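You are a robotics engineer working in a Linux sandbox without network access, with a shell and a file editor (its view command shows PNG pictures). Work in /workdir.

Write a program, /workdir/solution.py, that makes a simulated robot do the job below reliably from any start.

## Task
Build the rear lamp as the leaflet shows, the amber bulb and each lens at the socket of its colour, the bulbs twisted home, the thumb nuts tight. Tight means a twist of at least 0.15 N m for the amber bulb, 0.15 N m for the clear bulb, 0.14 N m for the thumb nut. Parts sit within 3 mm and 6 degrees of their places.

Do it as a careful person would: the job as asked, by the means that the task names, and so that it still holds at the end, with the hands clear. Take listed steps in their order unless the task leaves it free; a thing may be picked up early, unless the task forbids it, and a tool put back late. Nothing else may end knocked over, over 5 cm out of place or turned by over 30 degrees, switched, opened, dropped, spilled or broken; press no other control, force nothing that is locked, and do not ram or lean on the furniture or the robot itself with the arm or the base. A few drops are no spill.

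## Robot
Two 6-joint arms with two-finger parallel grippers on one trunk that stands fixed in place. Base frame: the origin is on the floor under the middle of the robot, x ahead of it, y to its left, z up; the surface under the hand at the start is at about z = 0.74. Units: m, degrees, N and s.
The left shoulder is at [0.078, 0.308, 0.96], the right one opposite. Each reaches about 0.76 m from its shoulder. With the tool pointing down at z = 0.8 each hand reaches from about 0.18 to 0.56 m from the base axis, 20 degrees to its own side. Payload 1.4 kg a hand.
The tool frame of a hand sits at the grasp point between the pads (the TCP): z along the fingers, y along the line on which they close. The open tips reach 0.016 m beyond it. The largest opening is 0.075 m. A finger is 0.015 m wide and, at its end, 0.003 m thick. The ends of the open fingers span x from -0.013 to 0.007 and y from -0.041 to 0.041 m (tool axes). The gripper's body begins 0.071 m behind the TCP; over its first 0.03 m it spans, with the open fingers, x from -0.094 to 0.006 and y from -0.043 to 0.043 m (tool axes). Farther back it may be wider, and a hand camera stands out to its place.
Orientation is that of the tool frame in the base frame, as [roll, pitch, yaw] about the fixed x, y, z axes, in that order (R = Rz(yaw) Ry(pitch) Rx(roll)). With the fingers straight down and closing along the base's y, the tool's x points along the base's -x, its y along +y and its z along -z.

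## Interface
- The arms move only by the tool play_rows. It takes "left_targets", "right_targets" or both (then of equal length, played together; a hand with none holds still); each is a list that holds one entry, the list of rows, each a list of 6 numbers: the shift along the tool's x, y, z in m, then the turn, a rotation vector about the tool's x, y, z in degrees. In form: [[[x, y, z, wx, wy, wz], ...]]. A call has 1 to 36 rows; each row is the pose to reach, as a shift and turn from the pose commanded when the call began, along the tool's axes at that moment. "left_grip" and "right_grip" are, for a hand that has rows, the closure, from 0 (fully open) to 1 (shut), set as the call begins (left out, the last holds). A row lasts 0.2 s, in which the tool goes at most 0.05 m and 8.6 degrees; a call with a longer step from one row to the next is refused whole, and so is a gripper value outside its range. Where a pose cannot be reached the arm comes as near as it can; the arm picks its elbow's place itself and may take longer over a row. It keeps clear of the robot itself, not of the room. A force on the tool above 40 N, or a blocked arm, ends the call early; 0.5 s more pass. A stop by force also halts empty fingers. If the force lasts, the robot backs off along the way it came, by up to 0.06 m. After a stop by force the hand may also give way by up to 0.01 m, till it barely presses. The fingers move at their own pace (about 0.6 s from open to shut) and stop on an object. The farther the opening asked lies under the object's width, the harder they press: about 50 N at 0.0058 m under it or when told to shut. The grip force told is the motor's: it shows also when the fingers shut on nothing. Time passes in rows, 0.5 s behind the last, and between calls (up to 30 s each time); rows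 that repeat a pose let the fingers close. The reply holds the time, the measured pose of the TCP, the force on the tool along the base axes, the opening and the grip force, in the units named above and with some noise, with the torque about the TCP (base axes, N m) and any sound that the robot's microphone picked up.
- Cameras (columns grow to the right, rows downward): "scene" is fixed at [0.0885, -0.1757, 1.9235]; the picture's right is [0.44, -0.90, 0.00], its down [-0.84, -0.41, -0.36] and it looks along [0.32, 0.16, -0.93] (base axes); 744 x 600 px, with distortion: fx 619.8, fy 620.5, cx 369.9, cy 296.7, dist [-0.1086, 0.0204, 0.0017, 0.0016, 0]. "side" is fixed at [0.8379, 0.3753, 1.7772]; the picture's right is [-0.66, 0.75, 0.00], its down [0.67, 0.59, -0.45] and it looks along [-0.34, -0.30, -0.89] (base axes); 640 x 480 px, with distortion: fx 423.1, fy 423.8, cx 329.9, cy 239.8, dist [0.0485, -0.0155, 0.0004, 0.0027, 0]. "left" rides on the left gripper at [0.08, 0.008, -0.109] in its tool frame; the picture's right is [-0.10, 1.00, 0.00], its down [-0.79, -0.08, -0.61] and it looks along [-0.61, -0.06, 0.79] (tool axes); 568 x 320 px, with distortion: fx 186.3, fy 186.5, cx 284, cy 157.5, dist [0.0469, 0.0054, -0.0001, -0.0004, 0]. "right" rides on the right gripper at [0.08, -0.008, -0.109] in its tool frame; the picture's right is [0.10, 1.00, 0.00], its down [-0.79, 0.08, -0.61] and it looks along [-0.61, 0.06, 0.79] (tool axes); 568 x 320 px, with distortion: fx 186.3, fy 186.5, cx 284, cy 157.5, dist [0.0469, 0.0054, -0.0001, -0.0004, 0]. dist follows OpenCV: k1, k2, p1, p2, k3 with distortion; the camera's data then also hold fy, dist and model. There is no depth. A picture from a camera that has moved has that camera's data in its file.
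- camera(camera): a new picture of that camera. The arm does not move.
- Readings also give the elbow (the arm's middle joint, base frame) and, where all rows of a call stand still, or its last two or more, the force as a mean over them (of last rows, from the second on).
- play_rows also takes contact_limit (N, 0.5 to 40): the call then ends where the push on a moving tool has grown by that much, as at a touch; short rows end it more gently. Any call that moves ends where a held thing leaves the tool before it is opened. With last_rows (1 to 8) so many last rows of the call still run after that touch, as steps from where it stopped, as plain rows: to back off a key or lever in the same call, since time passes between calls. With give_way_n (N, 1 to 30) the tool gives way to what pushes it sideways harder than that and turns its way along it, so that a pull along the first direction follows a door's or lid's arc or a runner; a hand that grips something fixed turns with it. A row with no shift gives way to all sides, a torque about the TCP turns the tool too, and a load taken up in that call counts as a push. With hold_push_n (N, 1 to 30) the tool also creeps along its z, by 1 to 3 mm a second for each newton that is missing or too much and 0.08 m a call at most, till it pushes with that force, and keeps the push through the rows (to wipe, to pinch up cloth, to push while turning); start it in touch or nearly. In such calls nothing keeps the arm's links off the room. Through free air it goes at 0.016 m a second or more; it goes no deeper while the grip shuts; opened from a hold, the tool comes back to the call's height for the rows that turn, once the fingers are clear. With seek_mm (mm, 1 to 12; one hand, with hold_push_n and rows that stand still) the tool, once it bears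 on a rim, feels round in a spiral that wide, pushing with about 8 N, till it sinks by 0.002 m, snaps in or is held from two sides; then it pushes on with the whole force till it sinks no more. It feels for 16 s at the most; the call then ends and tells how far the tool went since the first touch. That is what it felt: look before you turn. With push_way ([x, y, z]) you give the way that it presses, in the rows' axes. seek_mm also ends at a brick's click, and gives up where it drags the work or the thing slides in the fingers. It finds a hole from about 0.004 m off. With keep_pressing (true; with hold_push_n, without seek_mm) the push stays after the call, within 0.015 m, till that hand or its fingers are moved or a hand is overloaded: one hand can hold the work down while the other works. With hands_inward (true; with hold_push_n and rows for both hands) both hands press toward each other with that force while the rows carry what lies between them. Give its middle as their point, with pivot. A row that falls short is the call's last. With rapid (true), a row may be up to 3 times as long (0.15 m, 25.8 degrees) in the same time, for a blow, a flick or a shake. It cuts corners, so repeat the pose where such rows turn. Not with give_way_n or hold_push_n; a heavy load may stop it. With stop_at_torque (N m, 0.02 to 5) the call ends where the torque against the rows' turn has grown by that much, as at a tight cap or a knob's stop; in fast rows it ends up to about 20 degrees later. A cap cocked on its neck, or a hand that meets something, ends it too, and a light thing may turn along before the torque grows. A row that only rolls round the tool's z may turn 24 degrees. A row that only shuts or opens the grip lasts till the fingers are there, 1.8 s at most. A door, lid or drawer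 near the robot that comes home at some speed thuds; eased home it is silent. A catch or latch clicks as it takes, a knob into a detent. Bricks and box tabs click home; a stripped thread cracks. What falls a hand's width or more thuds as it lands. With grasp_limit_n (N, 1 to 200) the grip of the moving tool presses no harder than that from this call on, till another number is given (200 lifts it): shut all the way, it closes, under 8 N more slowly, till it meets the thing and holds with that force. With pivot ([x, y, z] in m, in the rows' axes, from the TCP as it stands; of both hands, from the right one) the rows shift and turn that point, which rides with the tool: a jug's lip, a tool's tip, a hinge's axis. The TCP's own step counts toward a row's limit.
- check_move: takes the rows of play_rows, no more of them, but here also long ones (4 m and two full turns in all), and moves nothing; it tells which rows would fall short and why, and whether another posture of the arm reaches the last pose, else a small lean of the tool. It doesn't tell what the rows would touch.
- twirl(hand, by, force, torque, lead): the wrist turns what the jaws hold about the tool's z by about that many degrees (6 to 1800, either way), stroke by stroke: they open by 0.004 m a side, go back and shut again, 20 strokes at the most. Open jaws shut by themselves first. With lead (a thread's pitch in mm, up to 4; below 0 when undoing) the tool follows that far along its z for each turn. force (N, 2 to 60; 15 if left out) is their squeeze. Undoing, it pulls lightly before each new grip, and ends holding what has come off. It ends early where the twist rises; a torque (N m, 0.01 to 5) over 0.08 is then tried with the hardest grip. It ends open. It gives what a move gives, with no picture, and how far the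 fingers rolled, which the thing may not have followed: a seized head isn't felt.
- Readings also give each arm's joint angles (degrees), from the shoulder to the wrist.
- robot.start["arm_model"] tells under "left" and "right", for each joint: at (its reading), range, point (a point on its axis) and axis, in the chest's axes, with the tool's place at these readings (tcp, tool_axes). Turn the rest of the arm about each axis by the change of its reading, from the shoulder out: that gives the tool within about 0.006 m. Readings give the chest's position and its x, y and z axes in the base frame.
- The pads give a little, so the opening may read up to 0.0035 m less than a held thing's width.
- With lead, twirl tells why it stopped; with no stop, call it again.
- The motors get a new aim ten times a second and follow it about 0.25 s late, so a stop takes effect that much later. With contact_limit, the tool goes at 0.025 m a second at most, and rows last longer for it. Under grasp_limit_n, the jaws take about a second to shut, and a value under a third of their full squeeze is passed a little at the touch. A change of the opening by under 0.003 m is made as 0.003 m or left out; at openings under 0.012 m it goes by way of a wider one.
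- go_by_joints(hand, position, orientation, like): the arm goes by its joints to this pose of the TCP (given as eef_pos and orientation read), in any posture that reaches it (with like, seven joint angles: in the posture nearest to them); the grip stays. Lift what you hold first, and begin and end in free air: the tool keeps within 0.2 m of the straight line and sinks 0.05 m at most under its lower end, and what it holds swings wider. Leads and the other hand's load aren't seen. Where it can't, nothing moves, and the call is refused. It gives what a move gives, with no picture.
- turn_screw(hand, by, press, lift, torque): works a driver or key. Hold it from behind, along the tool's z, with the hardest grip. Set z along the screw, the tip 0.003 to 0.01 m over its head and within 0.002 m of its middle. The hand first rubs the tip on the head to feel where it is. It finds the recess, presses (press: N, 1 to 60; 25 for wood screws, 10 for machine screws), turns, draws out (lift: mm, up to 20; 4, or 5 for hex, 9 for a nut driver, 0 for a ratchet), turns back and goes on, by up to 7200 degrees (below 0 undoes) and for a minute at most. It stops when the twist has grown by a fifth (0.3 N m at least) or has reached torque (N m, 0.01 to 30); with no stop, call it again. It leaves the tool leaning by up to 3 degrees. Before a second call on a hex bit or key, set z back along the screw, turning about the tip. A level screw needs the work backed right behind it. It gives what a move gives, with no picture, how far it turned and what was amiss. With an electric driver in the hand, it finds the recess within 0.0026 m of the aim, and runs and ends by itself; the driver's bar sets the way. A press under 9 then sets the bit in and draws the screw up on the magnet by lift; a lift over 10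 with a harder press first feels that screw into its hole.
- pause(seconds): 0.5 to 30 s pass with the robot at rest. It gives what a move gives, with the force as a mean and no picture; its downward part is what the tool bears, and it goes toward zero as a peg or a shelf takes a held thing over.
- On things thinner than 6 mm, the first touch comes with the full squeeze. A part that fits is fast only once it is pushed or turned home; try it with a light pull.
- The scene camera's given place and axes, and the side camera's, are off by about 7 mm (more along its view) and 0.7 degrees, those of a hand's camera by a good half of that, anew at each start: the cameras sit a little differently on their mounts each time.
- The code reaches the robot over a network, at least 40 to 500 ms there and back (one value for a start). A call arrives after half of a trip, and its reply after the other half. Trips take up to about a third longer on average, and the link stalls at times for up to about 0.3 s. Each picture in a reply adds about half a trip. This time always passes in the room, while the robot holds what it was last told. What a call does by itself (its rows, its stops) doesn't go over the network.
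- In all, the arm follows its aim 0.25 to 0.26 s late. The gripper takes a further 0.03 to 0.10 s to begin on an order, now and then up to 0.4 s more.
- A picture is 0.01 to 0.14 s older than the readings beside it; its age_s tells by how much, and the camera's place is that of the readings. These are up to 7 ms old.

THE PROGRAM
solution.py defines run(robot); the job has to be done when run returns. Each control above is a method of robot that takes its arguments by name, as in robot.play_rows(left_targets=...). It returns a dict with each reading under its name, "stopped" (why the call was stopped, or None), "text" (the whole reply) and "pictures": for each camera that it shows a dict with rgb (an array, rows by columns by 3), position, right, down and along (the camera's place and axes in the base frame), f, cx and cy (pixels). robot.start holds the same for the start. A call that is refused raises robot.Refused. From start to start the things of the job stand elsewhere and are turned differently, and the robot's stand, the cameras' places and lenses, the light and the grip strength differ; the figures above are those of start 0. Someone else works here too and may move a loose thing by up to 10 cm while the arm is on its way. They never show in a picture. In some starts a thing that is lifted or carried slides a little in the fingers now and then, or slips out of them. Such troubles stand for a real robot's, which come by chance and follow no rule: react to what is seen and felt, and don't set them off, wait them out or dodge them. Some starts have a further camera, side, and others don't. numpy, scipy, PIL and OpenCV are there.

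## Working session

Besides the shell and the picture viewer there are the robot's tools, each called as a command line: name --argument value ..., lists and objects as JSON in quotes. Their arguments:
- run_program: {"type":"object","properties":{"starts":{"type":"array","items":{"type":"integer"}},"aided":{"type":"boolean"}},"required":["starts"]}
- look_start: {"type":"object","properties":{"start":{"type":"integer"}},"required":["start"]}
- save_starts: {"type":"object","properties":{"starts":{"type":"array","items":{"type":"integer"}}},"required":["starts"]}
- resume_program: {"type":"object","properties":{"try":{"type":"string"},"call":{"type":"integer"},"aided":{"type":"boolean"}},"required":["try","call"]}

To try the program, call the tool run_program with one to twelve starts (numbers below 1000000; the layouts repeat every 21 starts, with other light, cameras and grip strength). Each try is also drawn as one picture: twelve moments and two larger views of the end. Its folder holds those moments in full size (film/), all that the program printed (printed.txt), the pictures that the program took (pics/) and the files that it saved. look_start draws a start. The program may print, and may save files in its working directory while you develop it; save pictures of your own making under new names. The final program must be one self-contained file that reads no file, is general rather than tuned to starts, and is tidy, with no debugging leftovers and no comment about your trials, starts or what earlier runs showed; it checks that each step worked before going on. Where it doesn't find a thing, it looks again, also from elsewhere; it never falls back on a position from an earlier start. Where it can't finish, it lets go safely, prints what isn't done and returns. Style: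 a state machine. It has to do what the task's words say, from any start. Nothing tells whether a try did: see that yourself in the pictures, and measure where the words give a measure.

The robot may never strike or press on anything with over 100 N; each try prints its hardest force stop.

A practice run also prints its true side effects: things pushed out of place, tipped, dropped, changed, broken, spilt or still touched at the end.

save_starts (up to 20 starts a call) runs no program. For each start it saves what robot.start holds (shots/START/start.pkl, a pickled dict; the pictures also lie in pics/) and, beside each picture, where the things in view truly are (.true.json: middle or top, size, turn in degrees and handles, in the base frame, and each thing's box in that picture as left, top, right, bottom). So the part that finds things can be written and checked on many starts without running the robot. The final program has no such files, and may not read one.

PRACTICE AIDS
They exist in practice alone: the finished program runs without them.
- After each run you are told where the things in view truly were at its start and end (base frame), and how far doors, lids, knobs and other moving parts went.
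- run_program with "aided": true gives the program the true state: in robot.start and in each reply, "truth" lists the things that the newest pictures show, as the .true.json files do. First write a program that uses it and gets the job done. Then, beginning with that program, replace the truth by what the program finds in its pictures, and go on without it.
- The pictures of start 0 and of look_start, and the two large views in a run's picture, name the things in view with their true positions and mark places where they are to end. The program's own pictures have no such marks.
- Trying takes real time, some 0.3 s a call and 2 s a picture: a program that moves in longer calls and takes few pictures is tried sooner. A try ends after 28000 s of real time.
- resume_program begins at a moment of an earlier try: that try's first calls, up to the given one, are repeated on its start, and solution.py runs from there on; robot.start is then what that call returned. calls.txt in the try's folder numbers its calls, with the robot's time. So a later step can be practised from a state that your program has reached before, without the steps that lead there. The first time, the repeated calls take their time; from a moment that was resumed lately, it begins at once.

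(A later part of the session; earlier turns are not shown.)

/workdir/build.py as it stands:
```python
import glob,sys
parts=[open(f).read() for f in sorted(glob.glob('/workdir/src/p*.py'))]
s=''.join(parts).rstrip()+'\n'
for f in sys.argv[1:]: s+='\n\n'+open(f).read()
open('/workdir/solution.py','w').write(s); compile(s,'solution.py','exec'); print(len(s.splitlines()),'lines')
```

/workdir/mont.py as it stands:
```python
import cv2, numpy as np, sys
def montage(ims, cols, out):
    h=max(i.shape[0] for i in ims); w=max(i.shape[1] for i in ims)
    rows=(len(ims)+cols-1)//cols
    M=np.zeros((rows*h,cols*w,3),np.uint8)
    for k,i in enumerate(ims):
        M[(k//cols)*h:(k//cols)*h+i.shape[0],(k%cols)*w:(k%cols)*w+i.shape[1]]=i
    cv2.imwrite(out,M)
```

```bash
cd /workdir && cat src/p8_job.py
```

```text
# ---------------------------------------------------------------- the job as a state machine

State = enum.Enum("State", "START CALIBRATE SURVEY INSPECT CHOOSE HAUL FETCH FIT CHECK TURN RECOVER FINISH GIVE_UP END")


class Job:
    """Each state is the method of its name, and returns the next state."""
    MOST_STEPS, MOST_SETBACKS, MOST_PULLS = 600, 24, 9

    def __init__(self, robot):
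        self.world = w = World(robot)
        self.hands = Hands(w)
        self.steps = [w.reflectors, w.bulbs, [w.seal], w.lenses, [w.bezel], w.nuts]
        self.parts = [part for step in self.steps for part in step]
        self.item, self.calibrated, self.housing_placed = None, False, False
        self.count, self.setbacks, self.pulls, self.fits_left = 0, 0, 0, 0

    def run(self):
        state = State.START
        while state is not State.END:
            state = self.step(state)

    def step(self, state):
        self.count += 1
        if state in (State.CHOOSE, State.SURVEY) and self.count > self.MOST_STEPS:
            return State.GIVE_UP
        try:
            return getattr(self, state.name.lower())()
        except Exception as trouble:
            print(f"{state.name.lower()}: {trouble}")
            self.setbacks += 1
            return State.RECOVER if self.setbacks <= self.MOST_SETBACKS else State.GIVE_UP

    def start(self):
        for arm in self.world.arms:
            self.hands.park(arm)
            if not any(self.world.learn_mount(arm) for _ in range(2)):
                print(f"the {arm.hand} camera's mount is taken as given")
        return State.CALIBRATE

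    def calibrate(self):
        """Both hands look at the long parts from several sides, which tells how their joints are off."""
        w, hands = self.world, self.hands
        hands.park()
        long = [w.housing, w.seal, w.bezel]
        for camera in w.cameras:
            if any(item.status == Status.LOST for item in long):
                w.survey(camera)
        for arm in w.arms:
            seen = [t for t in long if t.status > Status.LOST]
            seen.sort(key=lambda t: norm(t.middle() - ARM_BASE[arm.hand]))
            hits = 0
            for item in sorted(seen[:2], key=lambda t: t is w.bezel):
                for distance, turn in ((0.16, 0), (0.12, rad(40) * SIDE[arm.hand] * (-1) ** hits)):
                    hands.view(item.middle(), distance, turn, [arm])
                    hits += w.observe(arm, w.picture(arm), item) is not None
            if hits < 2:
                for item in long:
                    item.status = Status.LOST
                raise Trouble(f"the {arm.hand} camera did not find the long parts")
        w.rests = {plate: Rest(w.belief, plate) for plate in (w.seal, w.bezel) if plate.status > Status.LOST}
        self.calibrated = True
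        hands.park()
        w.survey(w.cameras[0])
        return State.SURVEY

    def survey(self):
        """Looks for what is lost: with the fixed cameras, then with the hands from all over the bench."""
        w, hands = self.world, self.hands

        def missing():
            return any(item.status == Status.LOST for item in [w.housing] + self.parts)

        for camera in w.cameras:
            if missing():
                hands.park()
                w.survey(camera)
        front, right, left = w.edges
        for y, x in itertools.product(np.linspace(left - 0.15, right + 0.15, 4), (front + 0.1, front + 0.3)):
            if missing():
                hands.view(np.array([x, y, BENCH]), 0.2)
                w.look(hands.arm)
                w.survey(hands.arm)
        if missing():
            w.false_hits.clear()
        return State.CHOOSE

    def inspect(self):
        """Takes a close look at a thing whose place is known only roughly, and at others like it nearby."""
        w, hands, item = self.world, self.hands, self.item
        for turn in np.roll(rad([0, 50, -50]), self.setbacks):
            hands.view(item.middle(), 0.06 + item.shape.radius / 2, turn)
            view = w.look(hands.arm)
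            for other in [item] + [t for t in w.small_parts if t is not item]:
                if other is item or (other.status == Status.SPOTTED and view.shows(other.cloud()).all()
                                     and norm(other.middle() - view.T[:3, 3]) < 0.24):
                    w.identify(hands.arm, view, other)
            if item.status >= Status.KNOWN and (item is not w.housing or item.sockets):
                return State.CHOOSE
        w.dismiss(item)
        return State.SURVEY

    def choose(self):
        """Picks the first thing that is still to do, in the leaflet's order."""
        w = self.world
        if not self.calibrated:
            return State.CALIBRATE
        unsure = [item for item in [w.housing] + self.parts if item.status == Status.SPOTTED]
        if unsure:
            hand = (self.hands.arm or w.arms[0]).T[:3, 3]
            self.item = min(unsure, key=lambda item: (item is not w.housing, norm(item.middle() - hand)))
            return State.INSPECT
        step = next((step for step in self.steps if any(part.status < Status.DONE for part in step)), None)
        if step is None:
            return State.FINISH
        self.item = max((part for part in step if part.status < Status.DONE), key=lambda part: part.status)
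        if Status.LOST in (w.housing.status, self.item.status):
            self.setbacks += 3
            return State.SURVEY if self.setbacks <= self.MOST_SETBACKS else State.GIVE_UP
        if self.item.status == Status.SEATED and not self.item.most_turn:
            return State.CHECK
        if not self.housing_placed:
            return State.HAUL
        return State.TURN if self.item.status == Status.SEATED else State.FETCH

    def haul(self):
        """Makes one step of bringing the long parts within easy reach: draws a plate nearer, clears a small part
        away, or pulls at a stud."""
        haul = Haul(self.world)
        for plate, holds in haul.plates:
            cheapest = min((hold[0] for hold in holds), default=np.inf)
            if cheapest > 7.5 + plate.moves and plate.moves < 6 and not plate.fallen:
                plate.moves += 1
                self.hands.draw_near(plate)
                return State.CHOOSE
        way, blockers = haul.plan()
        if not way or self.pulls >= self.MOST_PULLS:
            self.housing_placed = True
            return State.CHOOSE
        swept = [at_places(HOUSING.cloud * 1.15, passed).reshape(-1, 3) for _, _, passed in way]
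        if not blockers:
            self.pulls += 1
            self.hands.pull(*way[0][:2])
        elif not any(self.move_away(part, swept) for part in blockers):
            raise Trouble("the way of the housing cannot be cleared")
        return State.CHOOSE

    def move_away(self, part, keep_out=(), goal=None, onward=HOPELESS, lenient=False):
        way = Planner(self.world, part, lenient=lenient).relay(part, goal, keep_out, onward)
        if way and self.hands.pick_up(part, way):
            part.moves += 1
            self.hands.set_down(way.goal)
        return way is not None

    def fetch(self):
        """Picks up the handiest part of this step, or first puts it where it is handier. One that has strayed onto
        the housing goes first."""
        w = self.world
        loose = [part for step in self.steps if self.item in step for part in step if part.status == Status.KNOWN]
        astray = [part for part in loose if w.housing.is_under(part)]
        tasks = [(part, x, part.at_release(w.housing, x)) for part in astray or loose for x in w.seats(part)]
        for lenient in (False, True):
            best, limit = None, HOPELESS
            for part, x, goal in tasks:
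                way = Planner(w, part, lenient=lenient).transfer(part, goal, limit)
                if way:
                    best, limit = (part, x, way), way.cost
            if best:
                self.item, self.item.seat_x, way = best
                onward = way.cost - 4 - 3 * self.item.moves
                if onward > 3 and self.move_away(self.item, (), way.goal, onward, lenient):
                    return State.CHOOSE
                self.fits_left = 2 * self.hands.pick_up(self.item, way)
                return State.FIT if self.fits_left else State.CHOOSE
            if (any(self.move_away(part, (), goal, lenient=lenient) for part, _, goal in tasks)
                    or not lenient and any(self.clear_for(*task) for task in tasks)
                    or any(self.move_away(part, lenient=lenient)
                           for part in loose if part.is_toppled() and part.moves < 6)):
                return State.CHOOSE
        self.housing_placed, self.item.status, self.setbacks = False, Status.SPOTTED, self.setbacks + 3
        raise Trouble(f"there is no way to bring the {self.item.name} to its seat")

    def clear_for(self, part, _, goal):
        """Moves a small part away that keeps the hand from this one, or from its seat."""
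        w = self.world
        others = [t for t in w.small_parts if t is not part and t.status == Status.KNOWN]
        planner = Planner(w, part, *others)
        way = planner.transfer(part, goal) or planner.relay(part, goal)
        if way is None:
            return False
        hand = apply(part.T @ way.spin @ way.grip.tool, gripper_cloud(round(part.opening / MM)))
        keep_out = [hand[hand[:, 2] < BENCH + 0.07], part.cloud(), apply(way.goal, part.shape.cloud * 2)]
        floor = Floor(keep_out)
        near = sorted(others, key=lambda t: floor.room(t.cloud()).min())
        return any(self.move_away(t, keep_out) for t in near if floor.room(t.cloud()).min() < 0.02)

    def fit(self):
        self.fits_left -= 1
        self.hands.fit([(0, 0), (-1, 0), (1, 0)] if self.fits_left else [(0, 0), (0, 1), (0, -1), (-2, 0), (2, 0)])
        self.fits_left = 0
        return State.CHOOSE

    def check(self):
        """Looks whether a part that was let go sits in its seat; a plate, or a part that hangs, is rubbed in."""
        w, hands, part = self.world, self.hands, self.item
        for turn in rad([0, 40, -40]):
            hands.view(part.middle(), 0.06 + part.shape.radius / 3, turn, hands.arm and [hands.arm])
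            w.housing.loosen(spread(0.5, 0.02, 0.02, 0.2))
            view = w.look(hands.arm, w.housing)
            w.identify(hands.arm, view, w.housing)
            seated = w.sight(hands.arm, view, part)
            astray = w.sight(hands.arm, view, part, Stance(part.T, spread(3, 8, 6, 2), 0))
            sits = seated.good(max(0.55, astray.fit - 0.2 if part.pressed else astray.fit - 0.15))
            sits = sits and part.distance_to(seated.T) < SEAT_TOLERANCE
            hangs = astray.good(max(0.65, seated.fit)) and SEAT_TOLERANCE < part.distance_to(astray.T) < 0.035
            hangs = hangs and gap(part.T, astray.T)[2] > -4 * MM
            if sits and (part.pressed or not isinstance(part, Plate)):
                w.take_in(hands.arm, view, part, seated)
                w.tick_off(part)
                return State.CHOOSE
            if part.may_be_rubbed() and (sits or hangs):
                part.nudges += 1
                part.pressed = hands.rub_in(part, astray.T if hangs else part.T)
                w.housing.loosen(spread(2, 0.02, 0.02, 1))
                return State.CHECK
        w.doubt(part)
        raise Trouble(f"the {part.name} is not seated")

    def turn(self):
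        w, part = self.world, self.item
        stroke = Planner(w, part).stroke(part, pose(p=part.over_seat(w.housing, 0)[:3, 3]))
        if stroke is None:
            self.housing_placed = False
            raise Trouble(f"no hand can turn the {part.name}")
        self.hands.turn_home(part, *stroke)
        return State.CHOOSE

    def recover(self):
        """Frees the hand and lifts it. What it held is put down, or is looked for where it fell."""
        w, hands, arm = self.world, self.hands, self.hands.arm
        if arm:
            w.mishaps.append((arm, arm.T))
            if w.housing.status == Status.KNOWN and norm(arm.T[:3, 3] - w.housing.middle()) < 0.18:
                w.housing.status = Status.SPOTTED
            if not (arm.held and hands.still_holds()):
                self.fits_left = 0
                arm.open(min(arm.width + 14 * MM, OPENING))
            if arm.T[2, 3] < BENCH + 0.13:
                hands.rise()
            if arm.held:
                hands.see_held(w.look(arm))
                if self.fits_left > 0:
                    return State.FIT
                hands.put_aside()
        w.housing.loosen(spread(2, 0.02, 0.02, 1))
        return State.SURVEY if self.calibrated else State.CHOOSE

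    def finish(self):
        self.hands.park()
        print("The lamp is built.")
        return State.END

    def give_up(self):
        arm = self.hands.arm
        for action in (self.recover, lambda: arm and arm.open(OPENING), self.hands.park):
            try:
                action()
            except Exception as trouble:
                print(f"give up: {trouble}")
        print("Not done:", ", ".join(part.name for part in self.parts if part.status < Status.DONE))
        return State.END


def run(robot):
    Job(robot).run()
```

```bash
cd /workdir && rm -rf src_v10 && cp -r src src_v10 && python3 build.py && cp solution.py solution_v10.py && grep -nE "open\(['\"]|pickle|truth|import " solution.py; head -30 solution.py
```

```text
2776 lines
2:import collections
3:import enum
4:import functools
5:import itertools
7:import cv2
8:import numpy as np
9:from scipy.ndimage import map_coordinates
10:from scipy.spatial.transform import Rotation
"""Builds the rear lamp: reflectors, bulbs, seal, lenses, bezel and thumb nuts, in the leaflet's order."""
import collections
import enum
import functools
import itertools

import cv2
import numpy as np
from scipy.ndimage import map_coordinates
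from scipy.spatial.transform import Rotation

# ---------------------------------------------------------------- geometry

MM = 0.001
BENCH = 0.74
UP = np.array([0.0, 0.0, 1.0])
rad, deg, norm = np.radians, np.degrees, np.linalg.norm


def rot(v):
    return cv2.Rodrigues(np.asarray(v, float))[0]


def rotvec(R):
    return Rotation.from_matrix(R).as_rotvec()


def rot_x(a):
    c, s = np.cos(a), np.sin(a)
    return np.array([[1, 0, 0], [0, c, -s], [0, s, c]])
```

run_program --starts '[200,201,202,203,204,205,206,207,208,209,210,211]'

```text
start 200: the program ran to its end; ended at 1563 s after 847 calls; force stops 0; side effects: none; picture: runs/088_start200/film.png
truly, at the start (base frame, m): lamp housing middle [0.585, 0.055, 0.764], turned 9.0 degrees; reflector bowl middle [0.549, 0.421, 0.76], turned -104.0 degrees; amber lens middle [0.57, -0.362, 0.759], turned -87.0 degrees; reflector bowl middle [0.578, 0.302, 0.764], turned 99.0 degrees; red lens middle [0.525, -0.108, 0.759], turned 121.0 degrees; reflector bowl middle [0.509, 0.603, 0.756], turned 109.0 degrees; clear lens middle [0.557, -0.264, 0.759], turned 93.0 degrees; blue seal middle [0.698, 0.437, 0.758], turned -93.0 degrees; chrome bezel middle [0.673, -0.275, 0.76], turned -91.0 degrees; amber bulb middle [0.406, 0.312, 0.751], turned 64.0 degrees; clear bulb middle [0.533, 0.177, 0.751], turned -57.0 degrees; clear bulb middle [0.416, 0.431, 0.751], turned 25.0 degrees; thumb nut middle [0.546, -0.185, 0.747], turned -3.0 degrees; thumb nut middle [0.429, -0.274, 0.747], turned 66.0 degrees; bulb block middle [0.483, 0.376, 0.748], turned -90.0 degrees; reflector block middle [0.578, 0.346, 0.747], turned -99.0 degrees
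truly, at the end (base frame, m): lamp housing middle [0.435, 0.035, 0.764], turned 78.0 degrees; reflector bowl middle [0.456, 0.106, 0.764], turned -157.0 degrees; amber lens middle [0.427, -0.039, 0.791], turned -59.0 degrees; reflector bowl middle [0.441, 0.034, 0.764], turned 49.0 degrees; red lens middle [0.441, 0.033, 0.791], turned -112.0 degrees; clear lens middle [0.456, 0.106, 0.791], turned 137.0 degrees; blue seal middle [0.441, 0.034, 0.771], turned -102.0 degrees; chrome bezel middle [0.442, 0.033, 0.779], turned -102.0 degrees; amber bulb middle [0.427, -0.039, 0.777], turned 103.0 degrees; clear bulb middle [0.457, 0.106, 0.777], turned 100.0 degrees; clear bulb middle [0.442, 0.034, 0.777], turned 104.0 degrees; thumb nut middle [0.47, 0.169, 0.789], turned 42.0 degrees; thumb nut middle [0.414, -0.101, 0.789], turned 74.0 degrees
The lamp is built.

start 201: the program ran to its end; ended at 2330 s after 1210 calls; force stops 0; side effects: none; picture: runs/088_start201/film.png
truly, at the start (base frame, m): lamp housing middle [0.606, -0.104, 0.764], turned -173.0 degrees; reflector bowl middle [0.45, 0.501, 0.756], turned -88.0 degrees; amber lens middle [0.545, -0.444, 0.759], turned -135.0 degrees; reflector bowl middle [0.701, 0.019, 0.756], turned -122.0 degrees; red lens middle [0.578, -0.244, 0.759], turned -90.0 degrees; reflector bowl middle [0.543, 0.096, 0.756], turned -83.0 degrees; clear lens middle [0.468, -0.316, 0.759], turned -89.0 degrees; blue seal middle [0.696, 0.322, 0.758], turned -98.0 degrees; chrome bezel middle [0.706, -0.386, 0.76], turned -97.0 degrees; amber bulb middle [0.418, 0.225, 0.751], turned -179.0 degrees; clear bulb middle [0.45, 0.136, 0.751], turned 97.0 degrees; clear bulb middle [0.425, 0.307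, 0.751], turned 73.0 degrees; thumb nut middle [0.561, -0.312, 0.747], turned 140.0 degrees; thumb nut middle [0.422, -0.432, 0.747], turned 2.0 degrees; bulb block middle [0.483, 0.276, 0.748], turned -90.0 degrees; reflector block middle [0.578, 0.306, 0.747], turned -90.0 degrees
truly, at the end (base frame, m): lamp housing middle [0.463, -0.071, 0.764], turned -84.0 degrees; reflector bowl middle [0.448, 0.002, 0.764], turned -164.0 degrees; amber lens middle [0.448, 0.002, 0.791], turned -68.0 degrees; reflector bowl middle [0.463, -0.145, 0.764], turned -166.0 degrees; red lens middle [0.456, -0.072, 0.791], turned -43.0 degrees; reflector bowl middle [0.456, -0.072, 0.764], turned -110.0 degrees; clear lens middle [0.463, -0.145, 0.791], turned -71.0 degrees; blue seal middle [0.456, -0.071, 0.771], turned -84.0 degrees; chrome bezel middle [0.456, -0.072, 0.779], turned -84.0 degrees; amber bulb middle [0.448, 0.002, 0.777], turned 80.0 degrees; clear bulb middle [0.463, -0.145, 0.777], turned 171.0 degrees; clear bulb middle [0.456, -0.072, 0.777], turned 101.0 degrees; thumb nut middle [0.442, 0.066, 0.789], turned 121.0 degrees; thumb nut middle [0.47, -0.209, 0.789], turned -14.0 degrees
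fit: the thumb nut does not go in
fit: the thumb nut does not go in
fit: the thumb nut does not go in
fit: the thumb nut does not go in
The lamp is built.

start 202: the program ran to its end; ended at 1594 s after 806 calls; force stops 0; side effects: none; picture: runs/088_start202/film.png
truly, at the start (base frame, m): lamp housing middle [0.513, 0.175, 0.764], turned -179.0 degrees; reflector bowl middle [0.477, 0.399, 0.764], turned 70.0 degrees; amber lens middle [0.426, -0.369, 0.759], turned -73.0 degrees; reflector bowl middle [0.388, 0.558, 0.756], turned 80.0 degrees; red lens middle [0.459, -0.042, 0.759], turned -63.0 degrees; reflector bowl middle [0.542, 0.06, 0.756], turned -5.0 degrees; clear lens middle [0.46, -0.227, 0.759], turned -86.0 degrees; blue seal middle [0.592, 0.439, 0.758], turned -91.0 degrees; chrome bezel middle [0.665, -0.278, 0.76], turned -111.0 degrees; amber bulb middle [0.29, 0.346, 0.749], turned 123.0 degrees; clear bulb middle [0.309, 0.237, 0.751], turned -95.0 degrees; clear bulb middle [0.32, 0.434, 0.751], turned -65.0 degrees; thumb nut middle [0.365, -0.116, 0.747], turned 112.0 degrees; thumb nut middle [0.395, -0.286, 0.747], turned 179.0 degrees; bulb block middle [0.383, 0.376, 0.748], turned -90.0 degrees; reflector block middle [0.5, 0.443, 0.747], turned -91.0 degrees
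truly, at the end (base frame, m): lamp housing middle [0.397, 0.027, 0.764], turned -133.0 degrees; reflector bowl middle [0.342, -0.023, 0.764], turned -21.0 degrees; amber lens middle [0.442, 0.086, 0.791], turned -16.0 degrees; reflector bowl middle [0.392, 0.031, 0.764], turned 27.0 degrees; red lens middle [0.393, 0.031, 0.791], turned -6.0 degrees; reflector bowl middle [0.442, 0.085, 0.764], turned -13.0 degrees; clear lens middle [0.342, -0.023, 0.791], turned -110.0 degrees; blue seal middle [0.392, 0.032, 0.771], turned -133.0 degrees; chrome bezel middle [0.392, 0.031, 0.779], turned -133.0 degrees; amber bulb middle [0.442, 0.086, 0.777], turned 132.0 degrees; clear bulb middle [0.341, -0.022, 0.777], turned 32.0 degrees; clear bulb middle [0.392, 0.032, 0.777], turned 42.0 degrees; thumb nut middle [0.486, 0.133, 0.789], turned 133.0 degrees; thumb nut middle [0.298, -0.069, 0.789], turned -162.0 degrees; bulb block middle [0.383, 0.376, 0.748], turned -90.0 degrees
The lamp is built.

start 203: the program ran to its end; ended at 1631 s after 865 calls; force stops 0; side effects: none; picture: runs/088_start203/film.png
truly, at the start (base frame, m): lamp housing middle [0.575, -0.014, 0.764], turned -90.0 degrees; reflector bowl middle [0.453, 0.475, 0.756], turned 128.0 degrees; amber lens middle [0.513, -0.51, 0.759], turned 3.0 degrees; reflector bowl middle [0.531, 0.336, 0.764], turned -83.0 degrees; red lens middle [0.44, -0.117, 0.759], turned -26.0 degrees; reflector bowl middle [0.701, -0.015, 0.756], turned -122.0 degrees; clear lens middle [0.548, -0.348, 0.759], turned 28.0 degrees; blue seal middle [0.697, 0.346, 0.758], turned -63.0 degrees; chrome bezel middle [0.668, -0.385, 0.76], turned -87.0 degrees; amber bulb middle [0.378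, 0.235, 0.751], turned -53.0 degrees; clear bulb middle [0.435, 0.021, 0.751], turned 159.0 degrees; clear bulb middle [0.367, 0.351, 0.751], turned -45.0 degrees; thumb nut middle [0.388, -0.271, 0.747], turned 120.0 degrees; thumb nut middle [0.445, -0.452, 0.747], turned -158.0 degrees; bulb block middle [0.433, 0.276, 0.748], turned -90.0 degrees; reflector block middle [0.53, 0.299, 0.747], turned -98.0 degrees
truly, at the end (base frame, m): lamp housing middle [0.444, -0.096, 0.764], turned -73.0 degrees; reflector bowl middle [0.415, -0.027, 0.764], turned 16.0 degrees; amber lens middle [0.415, -0.027, 0.791], turned 80.0 degrees; reflector bowl middle [0.436, -0.099, 0.764], turned -131.0 degrees; red lens middle [0.437, -0.098, 0.791], turned -30.0 degrees; reflector bowl middle [0.459, -0.169, 0.764], turned -13.0 degrees; clear lens middle [0.459, -0.169, 0.791], turned 65.0 degrees; blue seal middle [0.436, -0.099, 0.771], turned -73.0 degrees; chrome bezel middle [0.438, -0.098, 0.779], turned -73.0 degrees; clear bulb middle [0.437, -0.098, 0.777], turned 33.0 degrees; clear bulb middle [0.458, -0.169, 0.777], turned -179.0 degrees; thumb nut middle [0.477, -0.23, 0.789], turned 72.0 degrees; thumb nut middle [0.397, 0.033, 0.789], turned -117.0 degrees
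The lamp is built.

start 204: the program ran to its end; ended at 1555 s after 790 calls; force stops 0; side effects: none; picture: runs/088_start204/film.png
truly, at the start (base frame, m): lamp housing middle [0.463, 0.107, 0.764], turned 117.0 degrees; reflector bowl middle [0.513, 0.578, 0.76], turned -85.0 degrees; amber lens middle [0.484, -0.357, 0.759], turned -118.0 degrees; reflector bowl middle [0.486, 0.442, 0.76], turned -107.0 degrees; red lens middle [0.478, -0.131, 0.759], turned -121.0 degrees; reflector bowl middle [0.661, 0.042, 0.756], turned -123.0 degrees; clear lens middle [0.538, -0.251, 0.759], turned 165.0 degrees; blue seal middle [0.668, 0.393, 0.758], turned -102.0 degrees; chrome bezel middle [0.671, -0.201, 0.76], turned -94.0 degrees; amber bulb middle [0.433, 0.376, 0.769], turned -90.0 degrees; clear bulb middle [0.373, 0.369, 0.751], turned -29.0 degrees; clear bulb middle [0.383, 0.451, 0.751], turned 48.0 degrees; thumb nut middle [0.396, -0.113, 0.747], turned -129.0 degrees; thumb nut middle [0.384, -0.16, 0.747], turned 89.0 degrees; bulb block middle [0.433, 0.376, 0.748], turned -90.0 degrees; reflector block middle [0.538, 0.439, 0.747], turned -95.0 degrees
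truly, at the end (base frame, m): lamp housing middle [0.414, 0.074, 0.764], turned 94.0 degrees; reflector bowl middle [0.421, 0.074, 0.764], turned -126.0 degrees; amber lens middle [0.427, 0.001, 0.791], turned -74.0 degrees; reflector bowl middle [0.416, 0.148, 0.764], turned 160.0 degrees; red lens middle [0.422, 0.075, 0.791], turned -102.0 degrees; reflector bowl middle [0.426, 0.001, 0.764], turned -151.0 degrees; clear lens middle [0.416, 0.148, 0.791], turned -121.0 degrees; blue seal middle [0.421, 0.075, 0.771], turned -86.0 degrees; chrome bezel middle [0.421, 0.075, 0.779], turned -86.0 degrees; amber bulb middle [0.426, 0.0, 0.777], turned 134.0 degrees; clear bulb middle [0.415, 0.148, 0.777], turned -10.0 degrees; clear bulb middle [0.421, 0.074, 0.777], turned 109.0 degrees; thumb nut middle [0.41, 0.212, 0.789], turned -74.0 degrees; thumb nut middle [0.431, -0.063, 0.789], turned 86.0 degrees
The lamp is built.

start 205: the program ran to its end; ended at 1659 s after 866 calls; force stops 0; side effects: none; picture: runs/088_start205/film.png
truly, at the start (base frame, m): lamp housing middle [0.639, -0.003, 0.764], turned -91.0 degrees; reflector bowl middle [0.488, 0.406, 0.756], turned 115.0 degrees; amber lens middle [0.512, -0.443, 0.759], turned 21.0 degrees; reflector bowl middle [0.469, -0.06, 0.756], turned 65.0 degrees; red lens middle [0.562, -0.248, 0.759], turned -4.0 degrees; reflector bowl middle [0.494, 0.105, 0.756], turned -169.0 degrees; clear lens middle [0.554, -0.341, 0.759], turned -94.0 degrees; blue seal middle [0.669, 0.328, 0.758], turned -92.0 degrees; chrome bezel middle [0.701, -0.388, 0.76], turned -96.0 degrees; amber bulb middle [0.491, 0.253, 0.769], turned -92.0 degrees; clear bulb middle [0.424, 0.181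, 0.751], turned 140.0 degrees; clear bulb middle [0.42, 0.303, 0.751], turned 139.0 degrees; thumb nut middle [0.547, -0.149, 0.747], turned -106.0 degrees; thumb nut middle [0.486, -0.254, 0.747], turned 125.0 degrees; bulb block middle [0.491, 0.253, 0.748], turned -92.0 degrees; reflector block middle [0.578, 0.306, 0.747], turned -90.0 degrees
truly, at the end (base frame, m): lamp housing middle [0.454, -0.021, 0.764], turned -95.0 degrees; reflector bowl middle [0.441, -0.095, 0.764], turned 51.0 degrees; amber lens middle [0.453, 0.053, 0.791], turned 76.0 degrees; reflector bowl middle [0.447, -0.021, 0.764], turned 132.0 degrees; red lens middle [0.448, -0.021, 0.791], turned 39.0 degrees; clear lens middle [0.442, -0.095, 0.791], turned -79.0 degrees; blue seal middle [0.447, -0.021, 0.771], turned -95.0 degrees; chrome bezel middle [0.448, -0.021, 0.779], turned -95.0 degrees; amber bulb middle [0.453, 0.053, 0.777], turned 153.0 degrees; clear bulb middle [0.441, -0.095, 0.777], turned 104.0 degrees; clear bulb middle [0.447, -0.021, 0.777], turned 110.0 degrees; thumb nut middle [0.435, -0.158, 0.789], turned 144.0 degrees; thumb nut middle [0.458, 0.117, 0.789], turned 126.0 degrees
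The lamp is built.

start 206: the program ran to its end; ended at 1450 s after 774 calls; force stops 0; side effects: none; picture: runs/088_start206/film.png
truly, at the start (base frame, m): lamp housing middle [0.493, -0.068, 0.764], turned 30.0 degrees; reflector bowl middle [0.401, 0.444, 0.756], turned 170.0 degrees; amber lens middle [0.401, -0.543, 0.759], turned -75.0 degrees; reflector bowl middle [0.616, 0.109, 0.756], turned 37.0 degrees; red lens middle [0.44, -0.243, 0.759], turned -78.0 degrees; reflector bowl middle [0.477, 0.267, 0.764], turned -121.0 degrees; clear lens middle [0.405, -0.407, 0.759], turned 69.0 degrees; blue seal middle [0.595, 0.324, 0.758], turned -84.0 degrees; chrome bezel middle [0.591, -0.367, 0.76], turned -99.0 degrees; amber bulb middle [0.326, 0.217, 0.751], turned -80.0 degrees; clear bulb middle [0.538, 0.09, 0.751], turned -53.0 degrees; clear bulb middle [0.34, 0.329, 0.751], turned 98.0 degrees; thumb nut middle [0.363, -0.269, 0.747], turned 169.0 degrees; thumb nut middle [0.319, -0.266, 0.747], turned -57.0 degrees; bulb block middle [0.383, 0.276, 0.748], turned -90.0 degrees; reflector block middle [0.494, 0.322, 0.747], turned -91.0 degrees
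truly, at the end (base frame, m): lamp housing middle [0.369, -0.032, 0.764], turned 73.0 degrees; reflector bowl middle [0.397, 0.037, 0.764], turned 99.0 degrees; amber lens middle [0.355, -0.104, 0.791], turned 19.0 degrees; reflector bowl middle [0.355, -0.104, 0.764], turned 10.0 degrees; red lens middle [0.377, -0.034, 0.791], turned -3.0 degrees; reflector bowl middle [0.376, -0.034, 0.764], turned -89.0 degrees; clear lens middle [0.397, 0.037, 0.791], turned -137.0 degrees; blue seal middle [0.376, -0.034, 0.771], turned -107.0 degrees; chrome bezel middle [0.376, -0.034, 0.779], turned -107.0 degrees; amber bulb middle [0.354, -0.105, 0.777], turned 100.0 degrees; clear bulb middle [0.397, 0.037, 0.777], turned -32.0 degrees; clear bulb middle [0.376, -0.034, 0.777], turned 128.0 degrees; thumb nut middle [0.415, 0.098, 0.789], turned -161.0 degrees; thumb nut middle [0.336, -0.166, 0.789], turned -71.0 degrees
The lamp is built.

start 207: the program ran to its end; ended at 1579 s after 828 calls; force stops 0; side effects: none; picture: runs/088_start207/film.png
truly, at the start (base frame, m): lamp housing middle [0.579, 0.083, 0.764], turned -125.0 degrees; reflector bowl middle [0.557, 0.44, 0.764], turned 59.0 degrees; amber lens middle [0.446, -0.355, 0.759], turned 157.0 degrees; reflector bowl middle [0.559, 0.608, 0.756], turned 121.0 degrees; red lens middle [0.524, -0.15, 0.759], turned -74.0 degrees; reflector bowl middle [0.569, 0.323, 0.764], turned 9.0 degrees; clear lens middle [0.537, -0.248, 0.759], turned -92.0 degrees; blue seal middle [0.668, 0.44, 0.758], turned -92.0 degrees; chrome bezel middle [0.68, -0.281, 0.76], turned -76.0 degrees; amber bulb middle [0.379, 0.437, 0.751], turned -55.0 degrees; clear bulb middle [0.386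, 0.342, 0.751], turned 91.0 degrees; clear bulb middle [0.379, 0.521, 0.751], turned 117.0 degrees; thumb nut middle [0.432, -0.103, 0.747], turned -102.0 degrees; thumb nut middle [0.404, -0.155, 0.747], turned 28.0 degrees; bulb block middle [0.433, 0.376, 0.748], turned -90.0 degrees; reflector block middle [0.548, 0.387, 0.747], turned -86.0 degrees
truly, at the end (base frame, m): lamp housing middle [0.443, 0.103, 0.764], turned -113.0 degrees; reflector bowl middle [0.466, 0.175, 0.764], turned 8.0 degrees; amber lens middle [0.466, 0.174, 0.791], turned -134.0 degrees; reflector bowl middle [0.436, 0.106, 0.764], turned 58.0 degrees; red lens middle [0.436, 0.106, 0.791], turned -38.0 degrees; reflector bowl middle [0.407, 0.038, 0.764], turned -31.0 degrees; clear lens middle [0.407, 0.039, 0.791], turned -55.0 degrees; blue seal middle [0.436, 0.107, 0.771], turned -113.0 degrees; chrome bezel middle [0.437, 0.107, 0.779], turned -114.0 degrees; amber bulb middle [0.466, 0.174, 0.777], turned 142.0 degrees; clear bulb middle [0.436, 0.106, 0.777], turned 172.0 degrees; clear bulb middle [0.407, 0.038, 0.777], turned -38.0 degrees; thumb nut middle [0.491, 0.233, 0.789], turned -100.0 degrees; thumb nut middle [0.381, -0.02, 0.789], turned 67.0 degrees
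fetch: the thumb nut is not where it was
The lamp is built.

start 208: the program ran to its end; ended at 1614 s after 851 calls; force stops 0; side effects: none; picture: runs/088_start208/film.png
truly, at the start (base frame, m): lamp housing middle [0.692, 0.0, 0.764], turned -91.0 degrees; reflector bowl middle [0.478, 0.437, 0.756], turned 155.0 degrees; amber lens middle [0.548, -0.528, 0.759], turned 31.0 degrees; reflector bowl middle [0.593, 0.26, 0.764], turned -118.0 degrees; red lens middle [0.562, -0.236, 0.759], turned -61.0 degrees; reflector bowl middle [0.48, -0.011, 0.756], turned -21.0 degrees; clear lens middle [0.562, -0.364, 0.759], turned -25.0 degrees; blue seal middle [0.712, 0.371, 0.758], turned -85.0 degrees; chrome bezel middle [0.696, -0.381, 0.76], turned -91.0 degrees; amber bulb middle [0.447, 0.085, 0.751], turned -75.0 degrees; clear bulb middle [0.603, 0.161, 0.751], turned 28.0 degrees; clear bulb middle [0.431, 0.363, 0.751], turned -39.0 degrees; thumb nut middle [0.481, -0.169, 0.747], turned -81.0 degrees; thumb nut middle [0.477, -0.368, 0.747], turned 11.0 degrees; bulb block middle [0.483, 0.276, 0.748], turned -90.0 degrees; reflector block middle [0.594, 0.347, 0.747], turned -91.0 degrees
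truly, at the end (base frame, m): lamp housing middle [0.448, -0.122, 0.764], turned -95.0 degrees; reflector bowl middle [0.448, -0.048, 0.764], turned 90.0 degrees; amber lens middle [0.448, -0.048, 0.791], turned 87.0 degrees; reflector bowl middle [0.441, -0.121, 0.764], turned -162.0 degrees; red lens middle [0.441, -0.122, 0.791], turned -86.0 degrees; reflector bowl middle [0.435, -0.195, 0.764], turned -37.0 degrees; clear lens middle [0.435, -0.194, 0.791], turned 118.0 degrees; blue seal middle [0.441, -0.122, 0.771], turned -95.0 degrees; chrome bezel middle [0.442, -0.122, 0.779], turned -95.0 degrees; amber bulb middle [0.448, -0.048, 0.777], turned 40.0 degrees; clear bulb middle [0.434, -0.195, 0.777], turned 155.0 degrees; clear bulb middle [0.441, -0.121, 0.777], turned 90.0 degrees; thumb nut middle [0.454, 0.016, 0.789], turned -18.0 degrees; thumb nut middle [0.429, -0.259, 0.789], turned 1.0 degrees
The lamp is built.

start 209: the program ran to its end; ended at 2064 s after 1118 calls; force stops 0; side effects: none; picture: runs/088_start209/film.png
truly, at the start (base frame, m): lamp housing middle [0.472, -0.044, 0.764], turned -88.0 degrees; reflector bowl middle [0.715, 0.013, 0.756], turned -91.0 degrees; amber lens middle [0.527, -0.492, 0.759], turned 176.0 degrees; reflector bowl middle [0.586, 0.097, 0.756], turned 7.0 degrees; red lens middle [0.581, -0.182, 0.759], turned 3.0 degrees; reflector bowl middle [0.63, -0.066, 0.756], turned -108.0 degrees; clear lens middle [0.516, -0.37, 0.759], turned -9.0 degrees; blue seal middle [0.679, 0.323, 0.758], turned -92.0 degrees; chrome bezel middle [0.686, -0.306, 0.76], turned -85.0 degrees; amber bulb middle [0.427, 0.236, 0.751], turned 82.0 degrees; clear bulb middle [0.41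, 0.149, 0.751], turned -180.0 degrees; clear bulb middle [0.513, 0.424, 0.751], turned -131.0 degrees; thumb nut middle [0.503, -0.287, 0.747], turned -81.0 degrees; thumb nut middle [0.447, -0.339, 0.747], turned 154.0 degrees; bulb block middle [0.483, 0.276, 0.748], turned -90.0 degrees; reflector block middle [0.578, 0.306, 0.747], turned -90.0 degrees
truly, at the end (base frame, m): lamp housing middle [0.409, -0.02, 0.764], turned -177.0 degrees; reflector bowl middle [0.335, -0.017, 0.764], turned -121.0 degrees; amber lens middle [0.483, -0.011, 0.791], turned -147.0 degrees; reflector bowl middle [0.409, -0.013, 0.764], turned -97.0 degrees; red lens middle [0.409, -0.014, 0.791], turned 17.0 degrees; reflector bowl middle [0.483, -0.011, 0.764], turned 178.0 degrees; clear lens middle [0.335, -0.017, 0.791], turned 45.0 degrees; blue seal middle [0.409, -0.014, 0.771], turned -177.0 degrees; chrome bezel middle [0.408, -0.014, 0.779], turned 2.0 degrees; amber bulb middle [0.483, -0.01, 0.777], turned -57.0 degrees; clear bulb middle [0.335, -0.017, 0.777], turned -23.0 degrees; clear bulb middle [0.409, -0.013, 0.777], turned 14.0 degrees; thumb nut middle [0.547, -0.007, 0.789], turned -78.0 degrees; thumb nut middle [0.271, -0.02, 0.789], turned 168.0 degrees
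fit: the clear bulb does not go in
fit: the housing is not where it was
fit: the housing is not where it was
turn: the left arm cannot reach that far
The lamp is built.

start 210: the program ran to its end; ended at 1513 s after 803 calls; force stops 0; side effects: none; picture: runs/088_start210/film.png
truly, at the start (base frame, m): lamp housing middle [0.462, -0.117, 0.764], turned 173.0 degrees; reflector bowl middle [0.479, 0.098, 0.756], turned -64.0 degrees; amber lens middle [0.442, -0.479, 0.759], turned 168.0 degrees; reflector bowl middle [0.584, 0.096, 0.756], turned 13.0 degrees; red lens middle [0.444, -0.245, 0.759], turned 2.0 degrees; reflector bowl middle [0.579, -0.001, 0.756], turned -159.0 degrees; clear lens middle [0.427, -0.356, 0.759], turned -78.0 degrees; blue seal middle [0.65, 0.306, 0.758], turned -89.0 degrees; chrome bezel middle [0.584, -0.371, 0.76], turned -100.0 degrees; amber bulb middle [0.326, 0.207, 0.751], turned 19.0 degrees; clear bulb middle [0.314, 0.299, 0.751], turned 114.0 degrees; clear bulb middle [0.319, 0.421, 0.751], turned 124.0 degrees; thumb nut middle [0.36, -0.216, 0.747], turned -160.0 degrees; thumb nut middle [0.349, -0.401, 0.747], turned 122.0 degrees; bulb block middle [0.383, 0.276, 0.748], turned -90.0 degrees; reflector block middle [0.478, 0.306, 0.747], turned -90.0 degrees
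truly, at the end (base frame, m): lamp housing middle [0.403, -0.032, 0.764], turned 120.0 degrees; reflector bowl middle [0.372, 0.036, 0.764], turned -77.0 degrees; amber lens middle [0.446, -0.092, 0.791], turned -113.0 degrees; reflector bowl middle [0.447, -0.092, 0.764], turned -21.0 degrees; red lens middle [0.409, -0.028, 0.791], turned 21.0 degrees; reflector bowl middle [0.409, -0.029, 0.764], turned -165.0 degrees; clear lens middle [0.372, 0.035, 0.791], turned -47.0 degrees; blue seal middle [0.409, -0.028, 0.771], turned -59.0 degrees; chrome bezel middle [0.409, -0.028, 0.779], turned -60.0 degrees; amber bulb middle [0.447, -0.092, 0.777], turned 25.0 degrees; clear bulb middle [0.409, -0.028, 0.777], turned 106.0 degrees; clear bulb middle [0.372, 0.036, 0.777], turned -18.0 degrees; thumb nut middle [0.34, 0.091, 0.789], turned -50.0 degrees; thumb nut middle [0.479, -0.147, 0.789], turned 64.0 degrees
fetch: the amber lens is not where it was
The lamp is built.

start 211: the program ran to its end; ended at 1607 s after 855 calls; force stops 0; side effects: none; picture: runs/088_start211/film.png
truly, at the start (base frame, m): lamp housing middle [0.604, -0.005, 0.764], turned -4.0 degrees; reflector bowl middle [0.571, 0.281, 0.764], turned 6.0 degrees; amber lens middle [0.536, -0.471, 0.759], turned -112.0 degrees; reflector bowl middle [0.686, 0.49, 0.756], turned -129.0 degrees; red lens middle [0.455, -0.118, 0.759], turned -96.0 degrees; reflector bowl middle [0.514, 0.11, 0.756], turned 148.0 degrees; clear lens middle [0.52, -0.354, 0.759], turned 77.0 degrees; blue seal middle [0.738, 0.273, 0.758], turned -112.0 degrees; chrome bezel middle [0.691, -0.392, 0.76], turned -90.0 degrees; amber bulb middle [0.495, 0.29, 0.769], turned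 -94.0 degrees; clear bulb middle [0.392, 0.132, 0.75], turned -118.0 degrees; clear bulb middle [0.456, 0.421, 0.751], turned -103.0 degrees; thumb nut middle [0.536, -0.2, 0.747], turned 121.0 degrees; thumb nut middle [0.437, -0.186, 0.747], turned -7.0 degrees; bulb block middle [0.495, 0.29, 0.748], turned -94.0 degrees; reflector block middle [0.59, 0.307, 0.747], turned -90.0 degrees
truly, at the end (base frame, m): lamp housing middle [0.424, -0.067, 0.764], turned 94.0 degrees; reflector bowl middle [0.43, -0.067, 0.764], turned -35.0 degrees; amber lens middle [0.436, -0.141, 0.791], turned -59.0 degrees; reflector bowl middle [0.436, -0.14, 0.764], turned 116.0 degrees; red lens middle [0.43, -0.067, 0.791], turned -33.0 degrees; reflector bowl middle [0.425, 0.008, 0.764], turned 140.0 degrees; clear lens middle [0.426, 0.007, 0.791], turned 110.0 degrees; blue seal middle [0.431, -0.067, 0.771], turned -86.0 degrees; chrome bezel middle [0.431, -0.068, 0.779], turned -86.0 degrees; amber bulb middle [0.436, -0.141, 0.777], turned 116.0 degrees; clear bulb middle [0.426, 0.007, 0.777], turned 116.0 degrees; clear bulb middle [0.431, -0.067, 0.777], turned -44.0 degrees; thumb nut middle [0.421, 0.071, 0.789], turned 126.0 degrees; thumb nut middle [0.44, -0.204, 0.789], turned -41.0 degrees
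The lamp is built.
```

```bash
cd /workdir && ls runs/088_start201 runs/088_start201/film | head -40; cat runs/088_start201/printed.txt; tail -5 runs/088_start201/calls.txt | cut -c1-250; ls runs/088_start201/pics | wc -l; ls runs/088_start201/pics | tail -4
```

```text
runs/088_start201:
calls.txt
film
film.png
pics
printed.txt
solution.py

runs/088_start201/film:
00_0s.png
01_47s.png
02_121s.png
03_192s.png
04_305s.png
05_596s.png
06_740s.png
07_1017s.png
08_1256s.png
09_1551s.png
10_2129s.png
11_2330s.png
fit: the thumb nut does not go in
fit: the thumb nut does not go in
fit: the thumb nut does not go in
fit: the thumb nut does not go in
The lamp is built.
1206 2317.7 s play_rows
1207 2319.1 s play_rows
1208 2321.2 s play_rows
1209 2329.0 s play_rows
1210 2330.2 s play_rows
418
987_right.json
987_right.png
989_right.json
989_right.png
```

View /workdir/runs/088_start209/film.png

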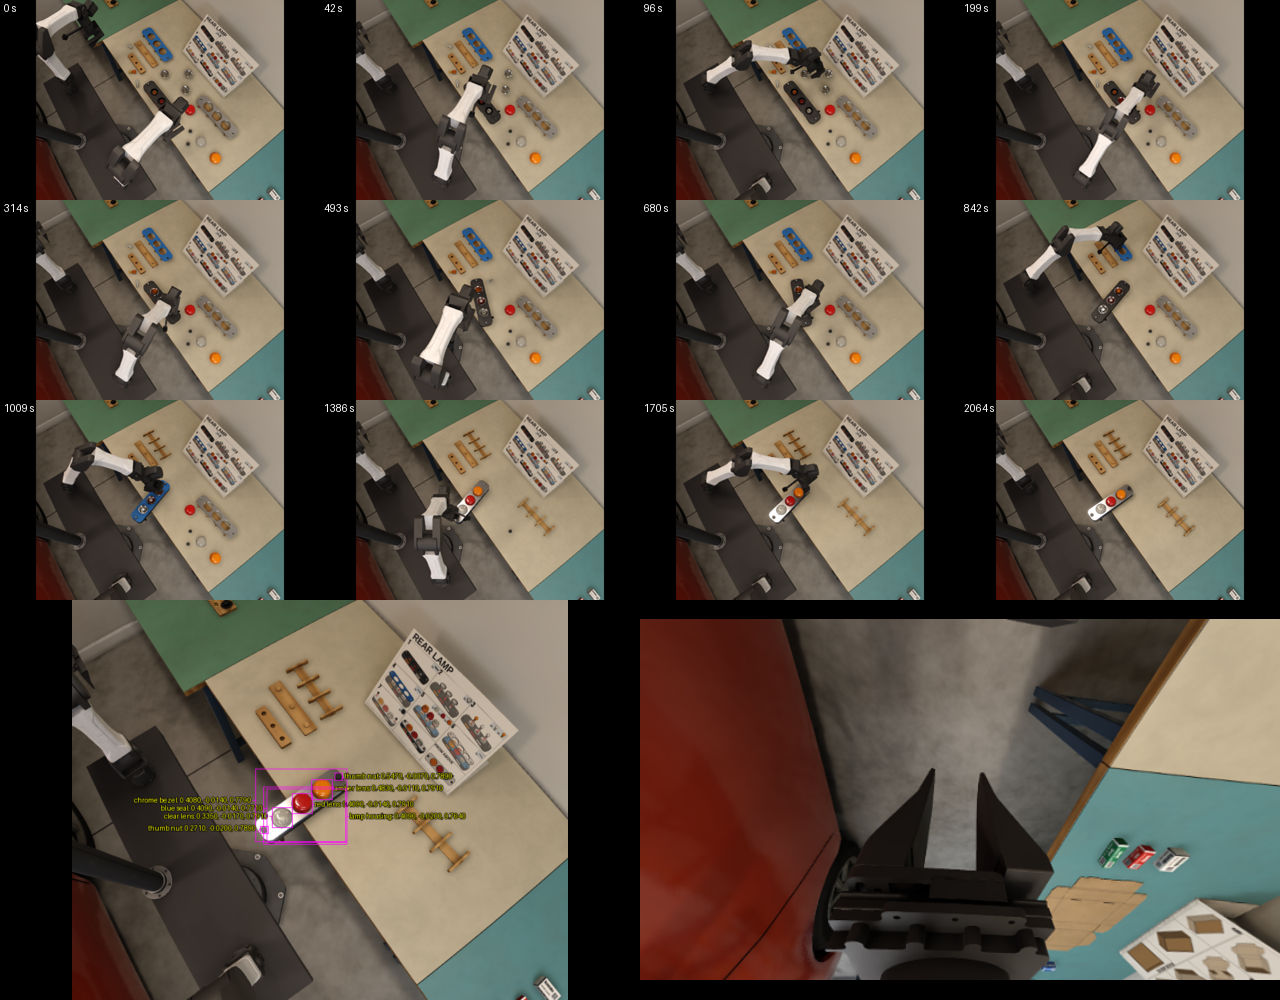

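```bash
cd /workdir && ls runs/088_start209/pics | grep png | sed 's/.png//' | sort -n | tr '\n' ' ' | cut -c1-2600; echo; grep -v "play_rows\|camera" runs/088_start209/calls.txt | head -20; cat ml.py
```

```text
000_left 000_right 000_scene 000_side 004_left 008_right 009_scene 013_left 016_left 018_left 021_left 027_right 029_right 032_right 034_right 037_scene 041_right 043_right 045_right 048_right 050_right 052_right 055_right 061_left 063_left 066_left 069_left 072_left 074_left 078_left 081_left 088_left 091_left 093_left 107_left 113_right 116_right 118_right 125_right 127_right 129_right 141_right 143_right 147_right 149_right 151_right 157_right 159_right 164_right 166_right 168_right 177_right 180_right 182_right 196_right 202_left 204_left 206_left 215_left 218_left 221_left 235_right 237_right 257_left 259_left 266_left 270_left 274_left 280_right 282_right 284_right 290_right 293_right 295_right 311_right 323_right 340_right 344_right 347_right 358_right 360_right 377_left 379_left 385_left 389_left 393_left 395_left 397_left 399_left 405_left 409_left 411_left 426_left 429_left 458_left 460_left 466_left 468_left 470_left 473_left 475_left 477_left 480_left 482_left 486_left 492_right 494_right 496_right 498_scene 501_right 505_left 507_left 514_left 516_left 518_left 529_left 534_left 540_left 548_left 552_right 554_right 559_right 561_right 563_right 571_right 573_right 576_right 582_right 584_right 586_right 596_right 598_right 600_right 607_right 610_right 612_right 618_right 623_right 625_right 630_right 632_right 634_right 645_right 650_right 652_right 658_right 665_right 669_right 671_right 676_right 679_right 681_right 695_right 697_right 723_right 749_right 774_right 816_right 834_right 836_right 842_right 844_right 846_right 864_left 866_left 886_left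 905_left 924_left 944_left 963_left 982_left 1001_left 1021_left 1040_left 1059_left 1079_left 1105_left 1134_left 1136_left 1144_right 1148_right 1150_right 1175_right 

1 1.0 s go_by_joints
4 6.3 s go_by_joints
48 97.5 s pause
90 187.0 s pause
114 231.1 s pause
119 238.5 s pause
168 340.9 s pause
239 499.2 s pause
349 741.9 s pause
593 1191.0 s pause
1068 1987.0 s pause
import sys,glob,cv2,numpy as np
from mont import montage
d=sys.argv[1]
if not d.startswith('runs'): d=sorted(glob.glob('runs/%s*'%('' if d=='-' else d.zfill(3))))[-1]
a=sys.argv[2:]; crop=None
if a and ',' in a[0]: crop=list(map(int,a[0].split(','))); a=a[1:]
ims=[]
for n in a:
    im=cv2.imread(f'{d}/L_{n}.jpg')
    if crop: im=im[crop[1]:crop[3],crop[0]:crop[2]].copy()
    cv2.putText(im,n,(5,20),0,.7,(0,255,255),2); ims.append(im)
w=ims[0].shape[1]; cols=max(1,min(len(ims),1800//w)); 
while len(ims)%cols: ims.append(0*ims[0])
cv2.imwrite('v/m.jpg',np.vstack([np.hstack(ims[i:i+cols]) for i in range(0,len(ims),cols)]),[1,90])
```

```bash
cd /workdir && cat > mp.py <<'EOF'
import sys,glob,cv2,numpy as np
d=sys.argv[1]; ims=[]
for n in sys.argv[2:]:
    f=glob.glob(f'{d}/pics/{int(n):03d}_*.png')[0]; im=cv2.imread(f); im=cv2.resize(im,(568,320)); im=(255*(im/255.)**.8).astype(np.uint8)
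    cv2.putText(im,f.split('/')[-1][:-4],(5,20),0,.6,(0,255,255),2); ims.append(im)
cols=3
while len(ims)%cols: ims.append(0*ims[0])
cv2.imwrite('v/m.jpg',np.vstack([np.hstack(ims[i:i+cols]) for i in range(0,len(ims),cols)]),[1,88])
EOF
python3 mp.py runs/088_start209 202 206 215 221 235 237 257 259 266 270 274 280 && sed -n '196,380p' runs/088_start209/calls.txt | awk '{printf "%s:%s%s ",$1,int($2),($4=="play_rows"?"":substr($4,1,1))}'
```

```text
196:403 197:403c 198:406 199:406c 200:408 201:409 202:410 203:412 204:413 205:414 206:415 207:416 208:417 209:418 210:419 211:420 212:422 213:433 214:437 215:438 216:442 217:443c 218:446 219:447c 220:450 221:452 222:455 223:456 224:457 225:459 226:459c 227:468 228:470 229:470c 230:473 231:474 232:477 233:477c 234:486 235:493 236:493 237:497 238:497c 239:499p 240:499c 241:503 242:503c 243:508 244:510 245:511 246:512 247:514 248:514c 249:522 250:522c 251:526 252:527c 253:529 254:532 255:534 256:536 257:539 258:541 259:544 260:546 261:550 262:554 263:556 264:558 265:559 266:562 267:562c 268:565 269:567 270:569 271:572 272:574 273:576 274:580 275:584 276:585 277:588 278:588c 279:591 280:593 281:596 282:598 283:600 284:602 285:606 286:608 287:611 288:615 289:617 290:619 291:621 292:622 293:624 294:624c 295:632 296:640 297:642 298:642c 299:645 300:645c 301:648 302:650 303:652 304:655 305:657 306:658 307:659 308:661 309:663 310:667 311:667c 312:670 313:670c 314:671 315:673 316:674 317:676 318:677 319:678 320:679 321:680 322:681 323:682 324:683 325:685 326:694 327:699 328:701 329:702c 330:704 331:704c 332:706 333:707 334:708 335:709 336:711 337:711c 338:719 339:722 340:722c 341:725 342:726 343:728 344:728c 345:737 346:737c 347:740 348:740c 349:741p 350:742c 351:744 352:746 353:747 354:748 355:750 356:751c 357:759 358:761 359:761c 360:763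 361:764c 362:766 363:769 364:771 365:773 366:775 367:777 368:781 369:785 370:786 371:787 372:788 373:791 374:792 375:796 376:797c 377:799 378:799c 379:801 380:801 
```

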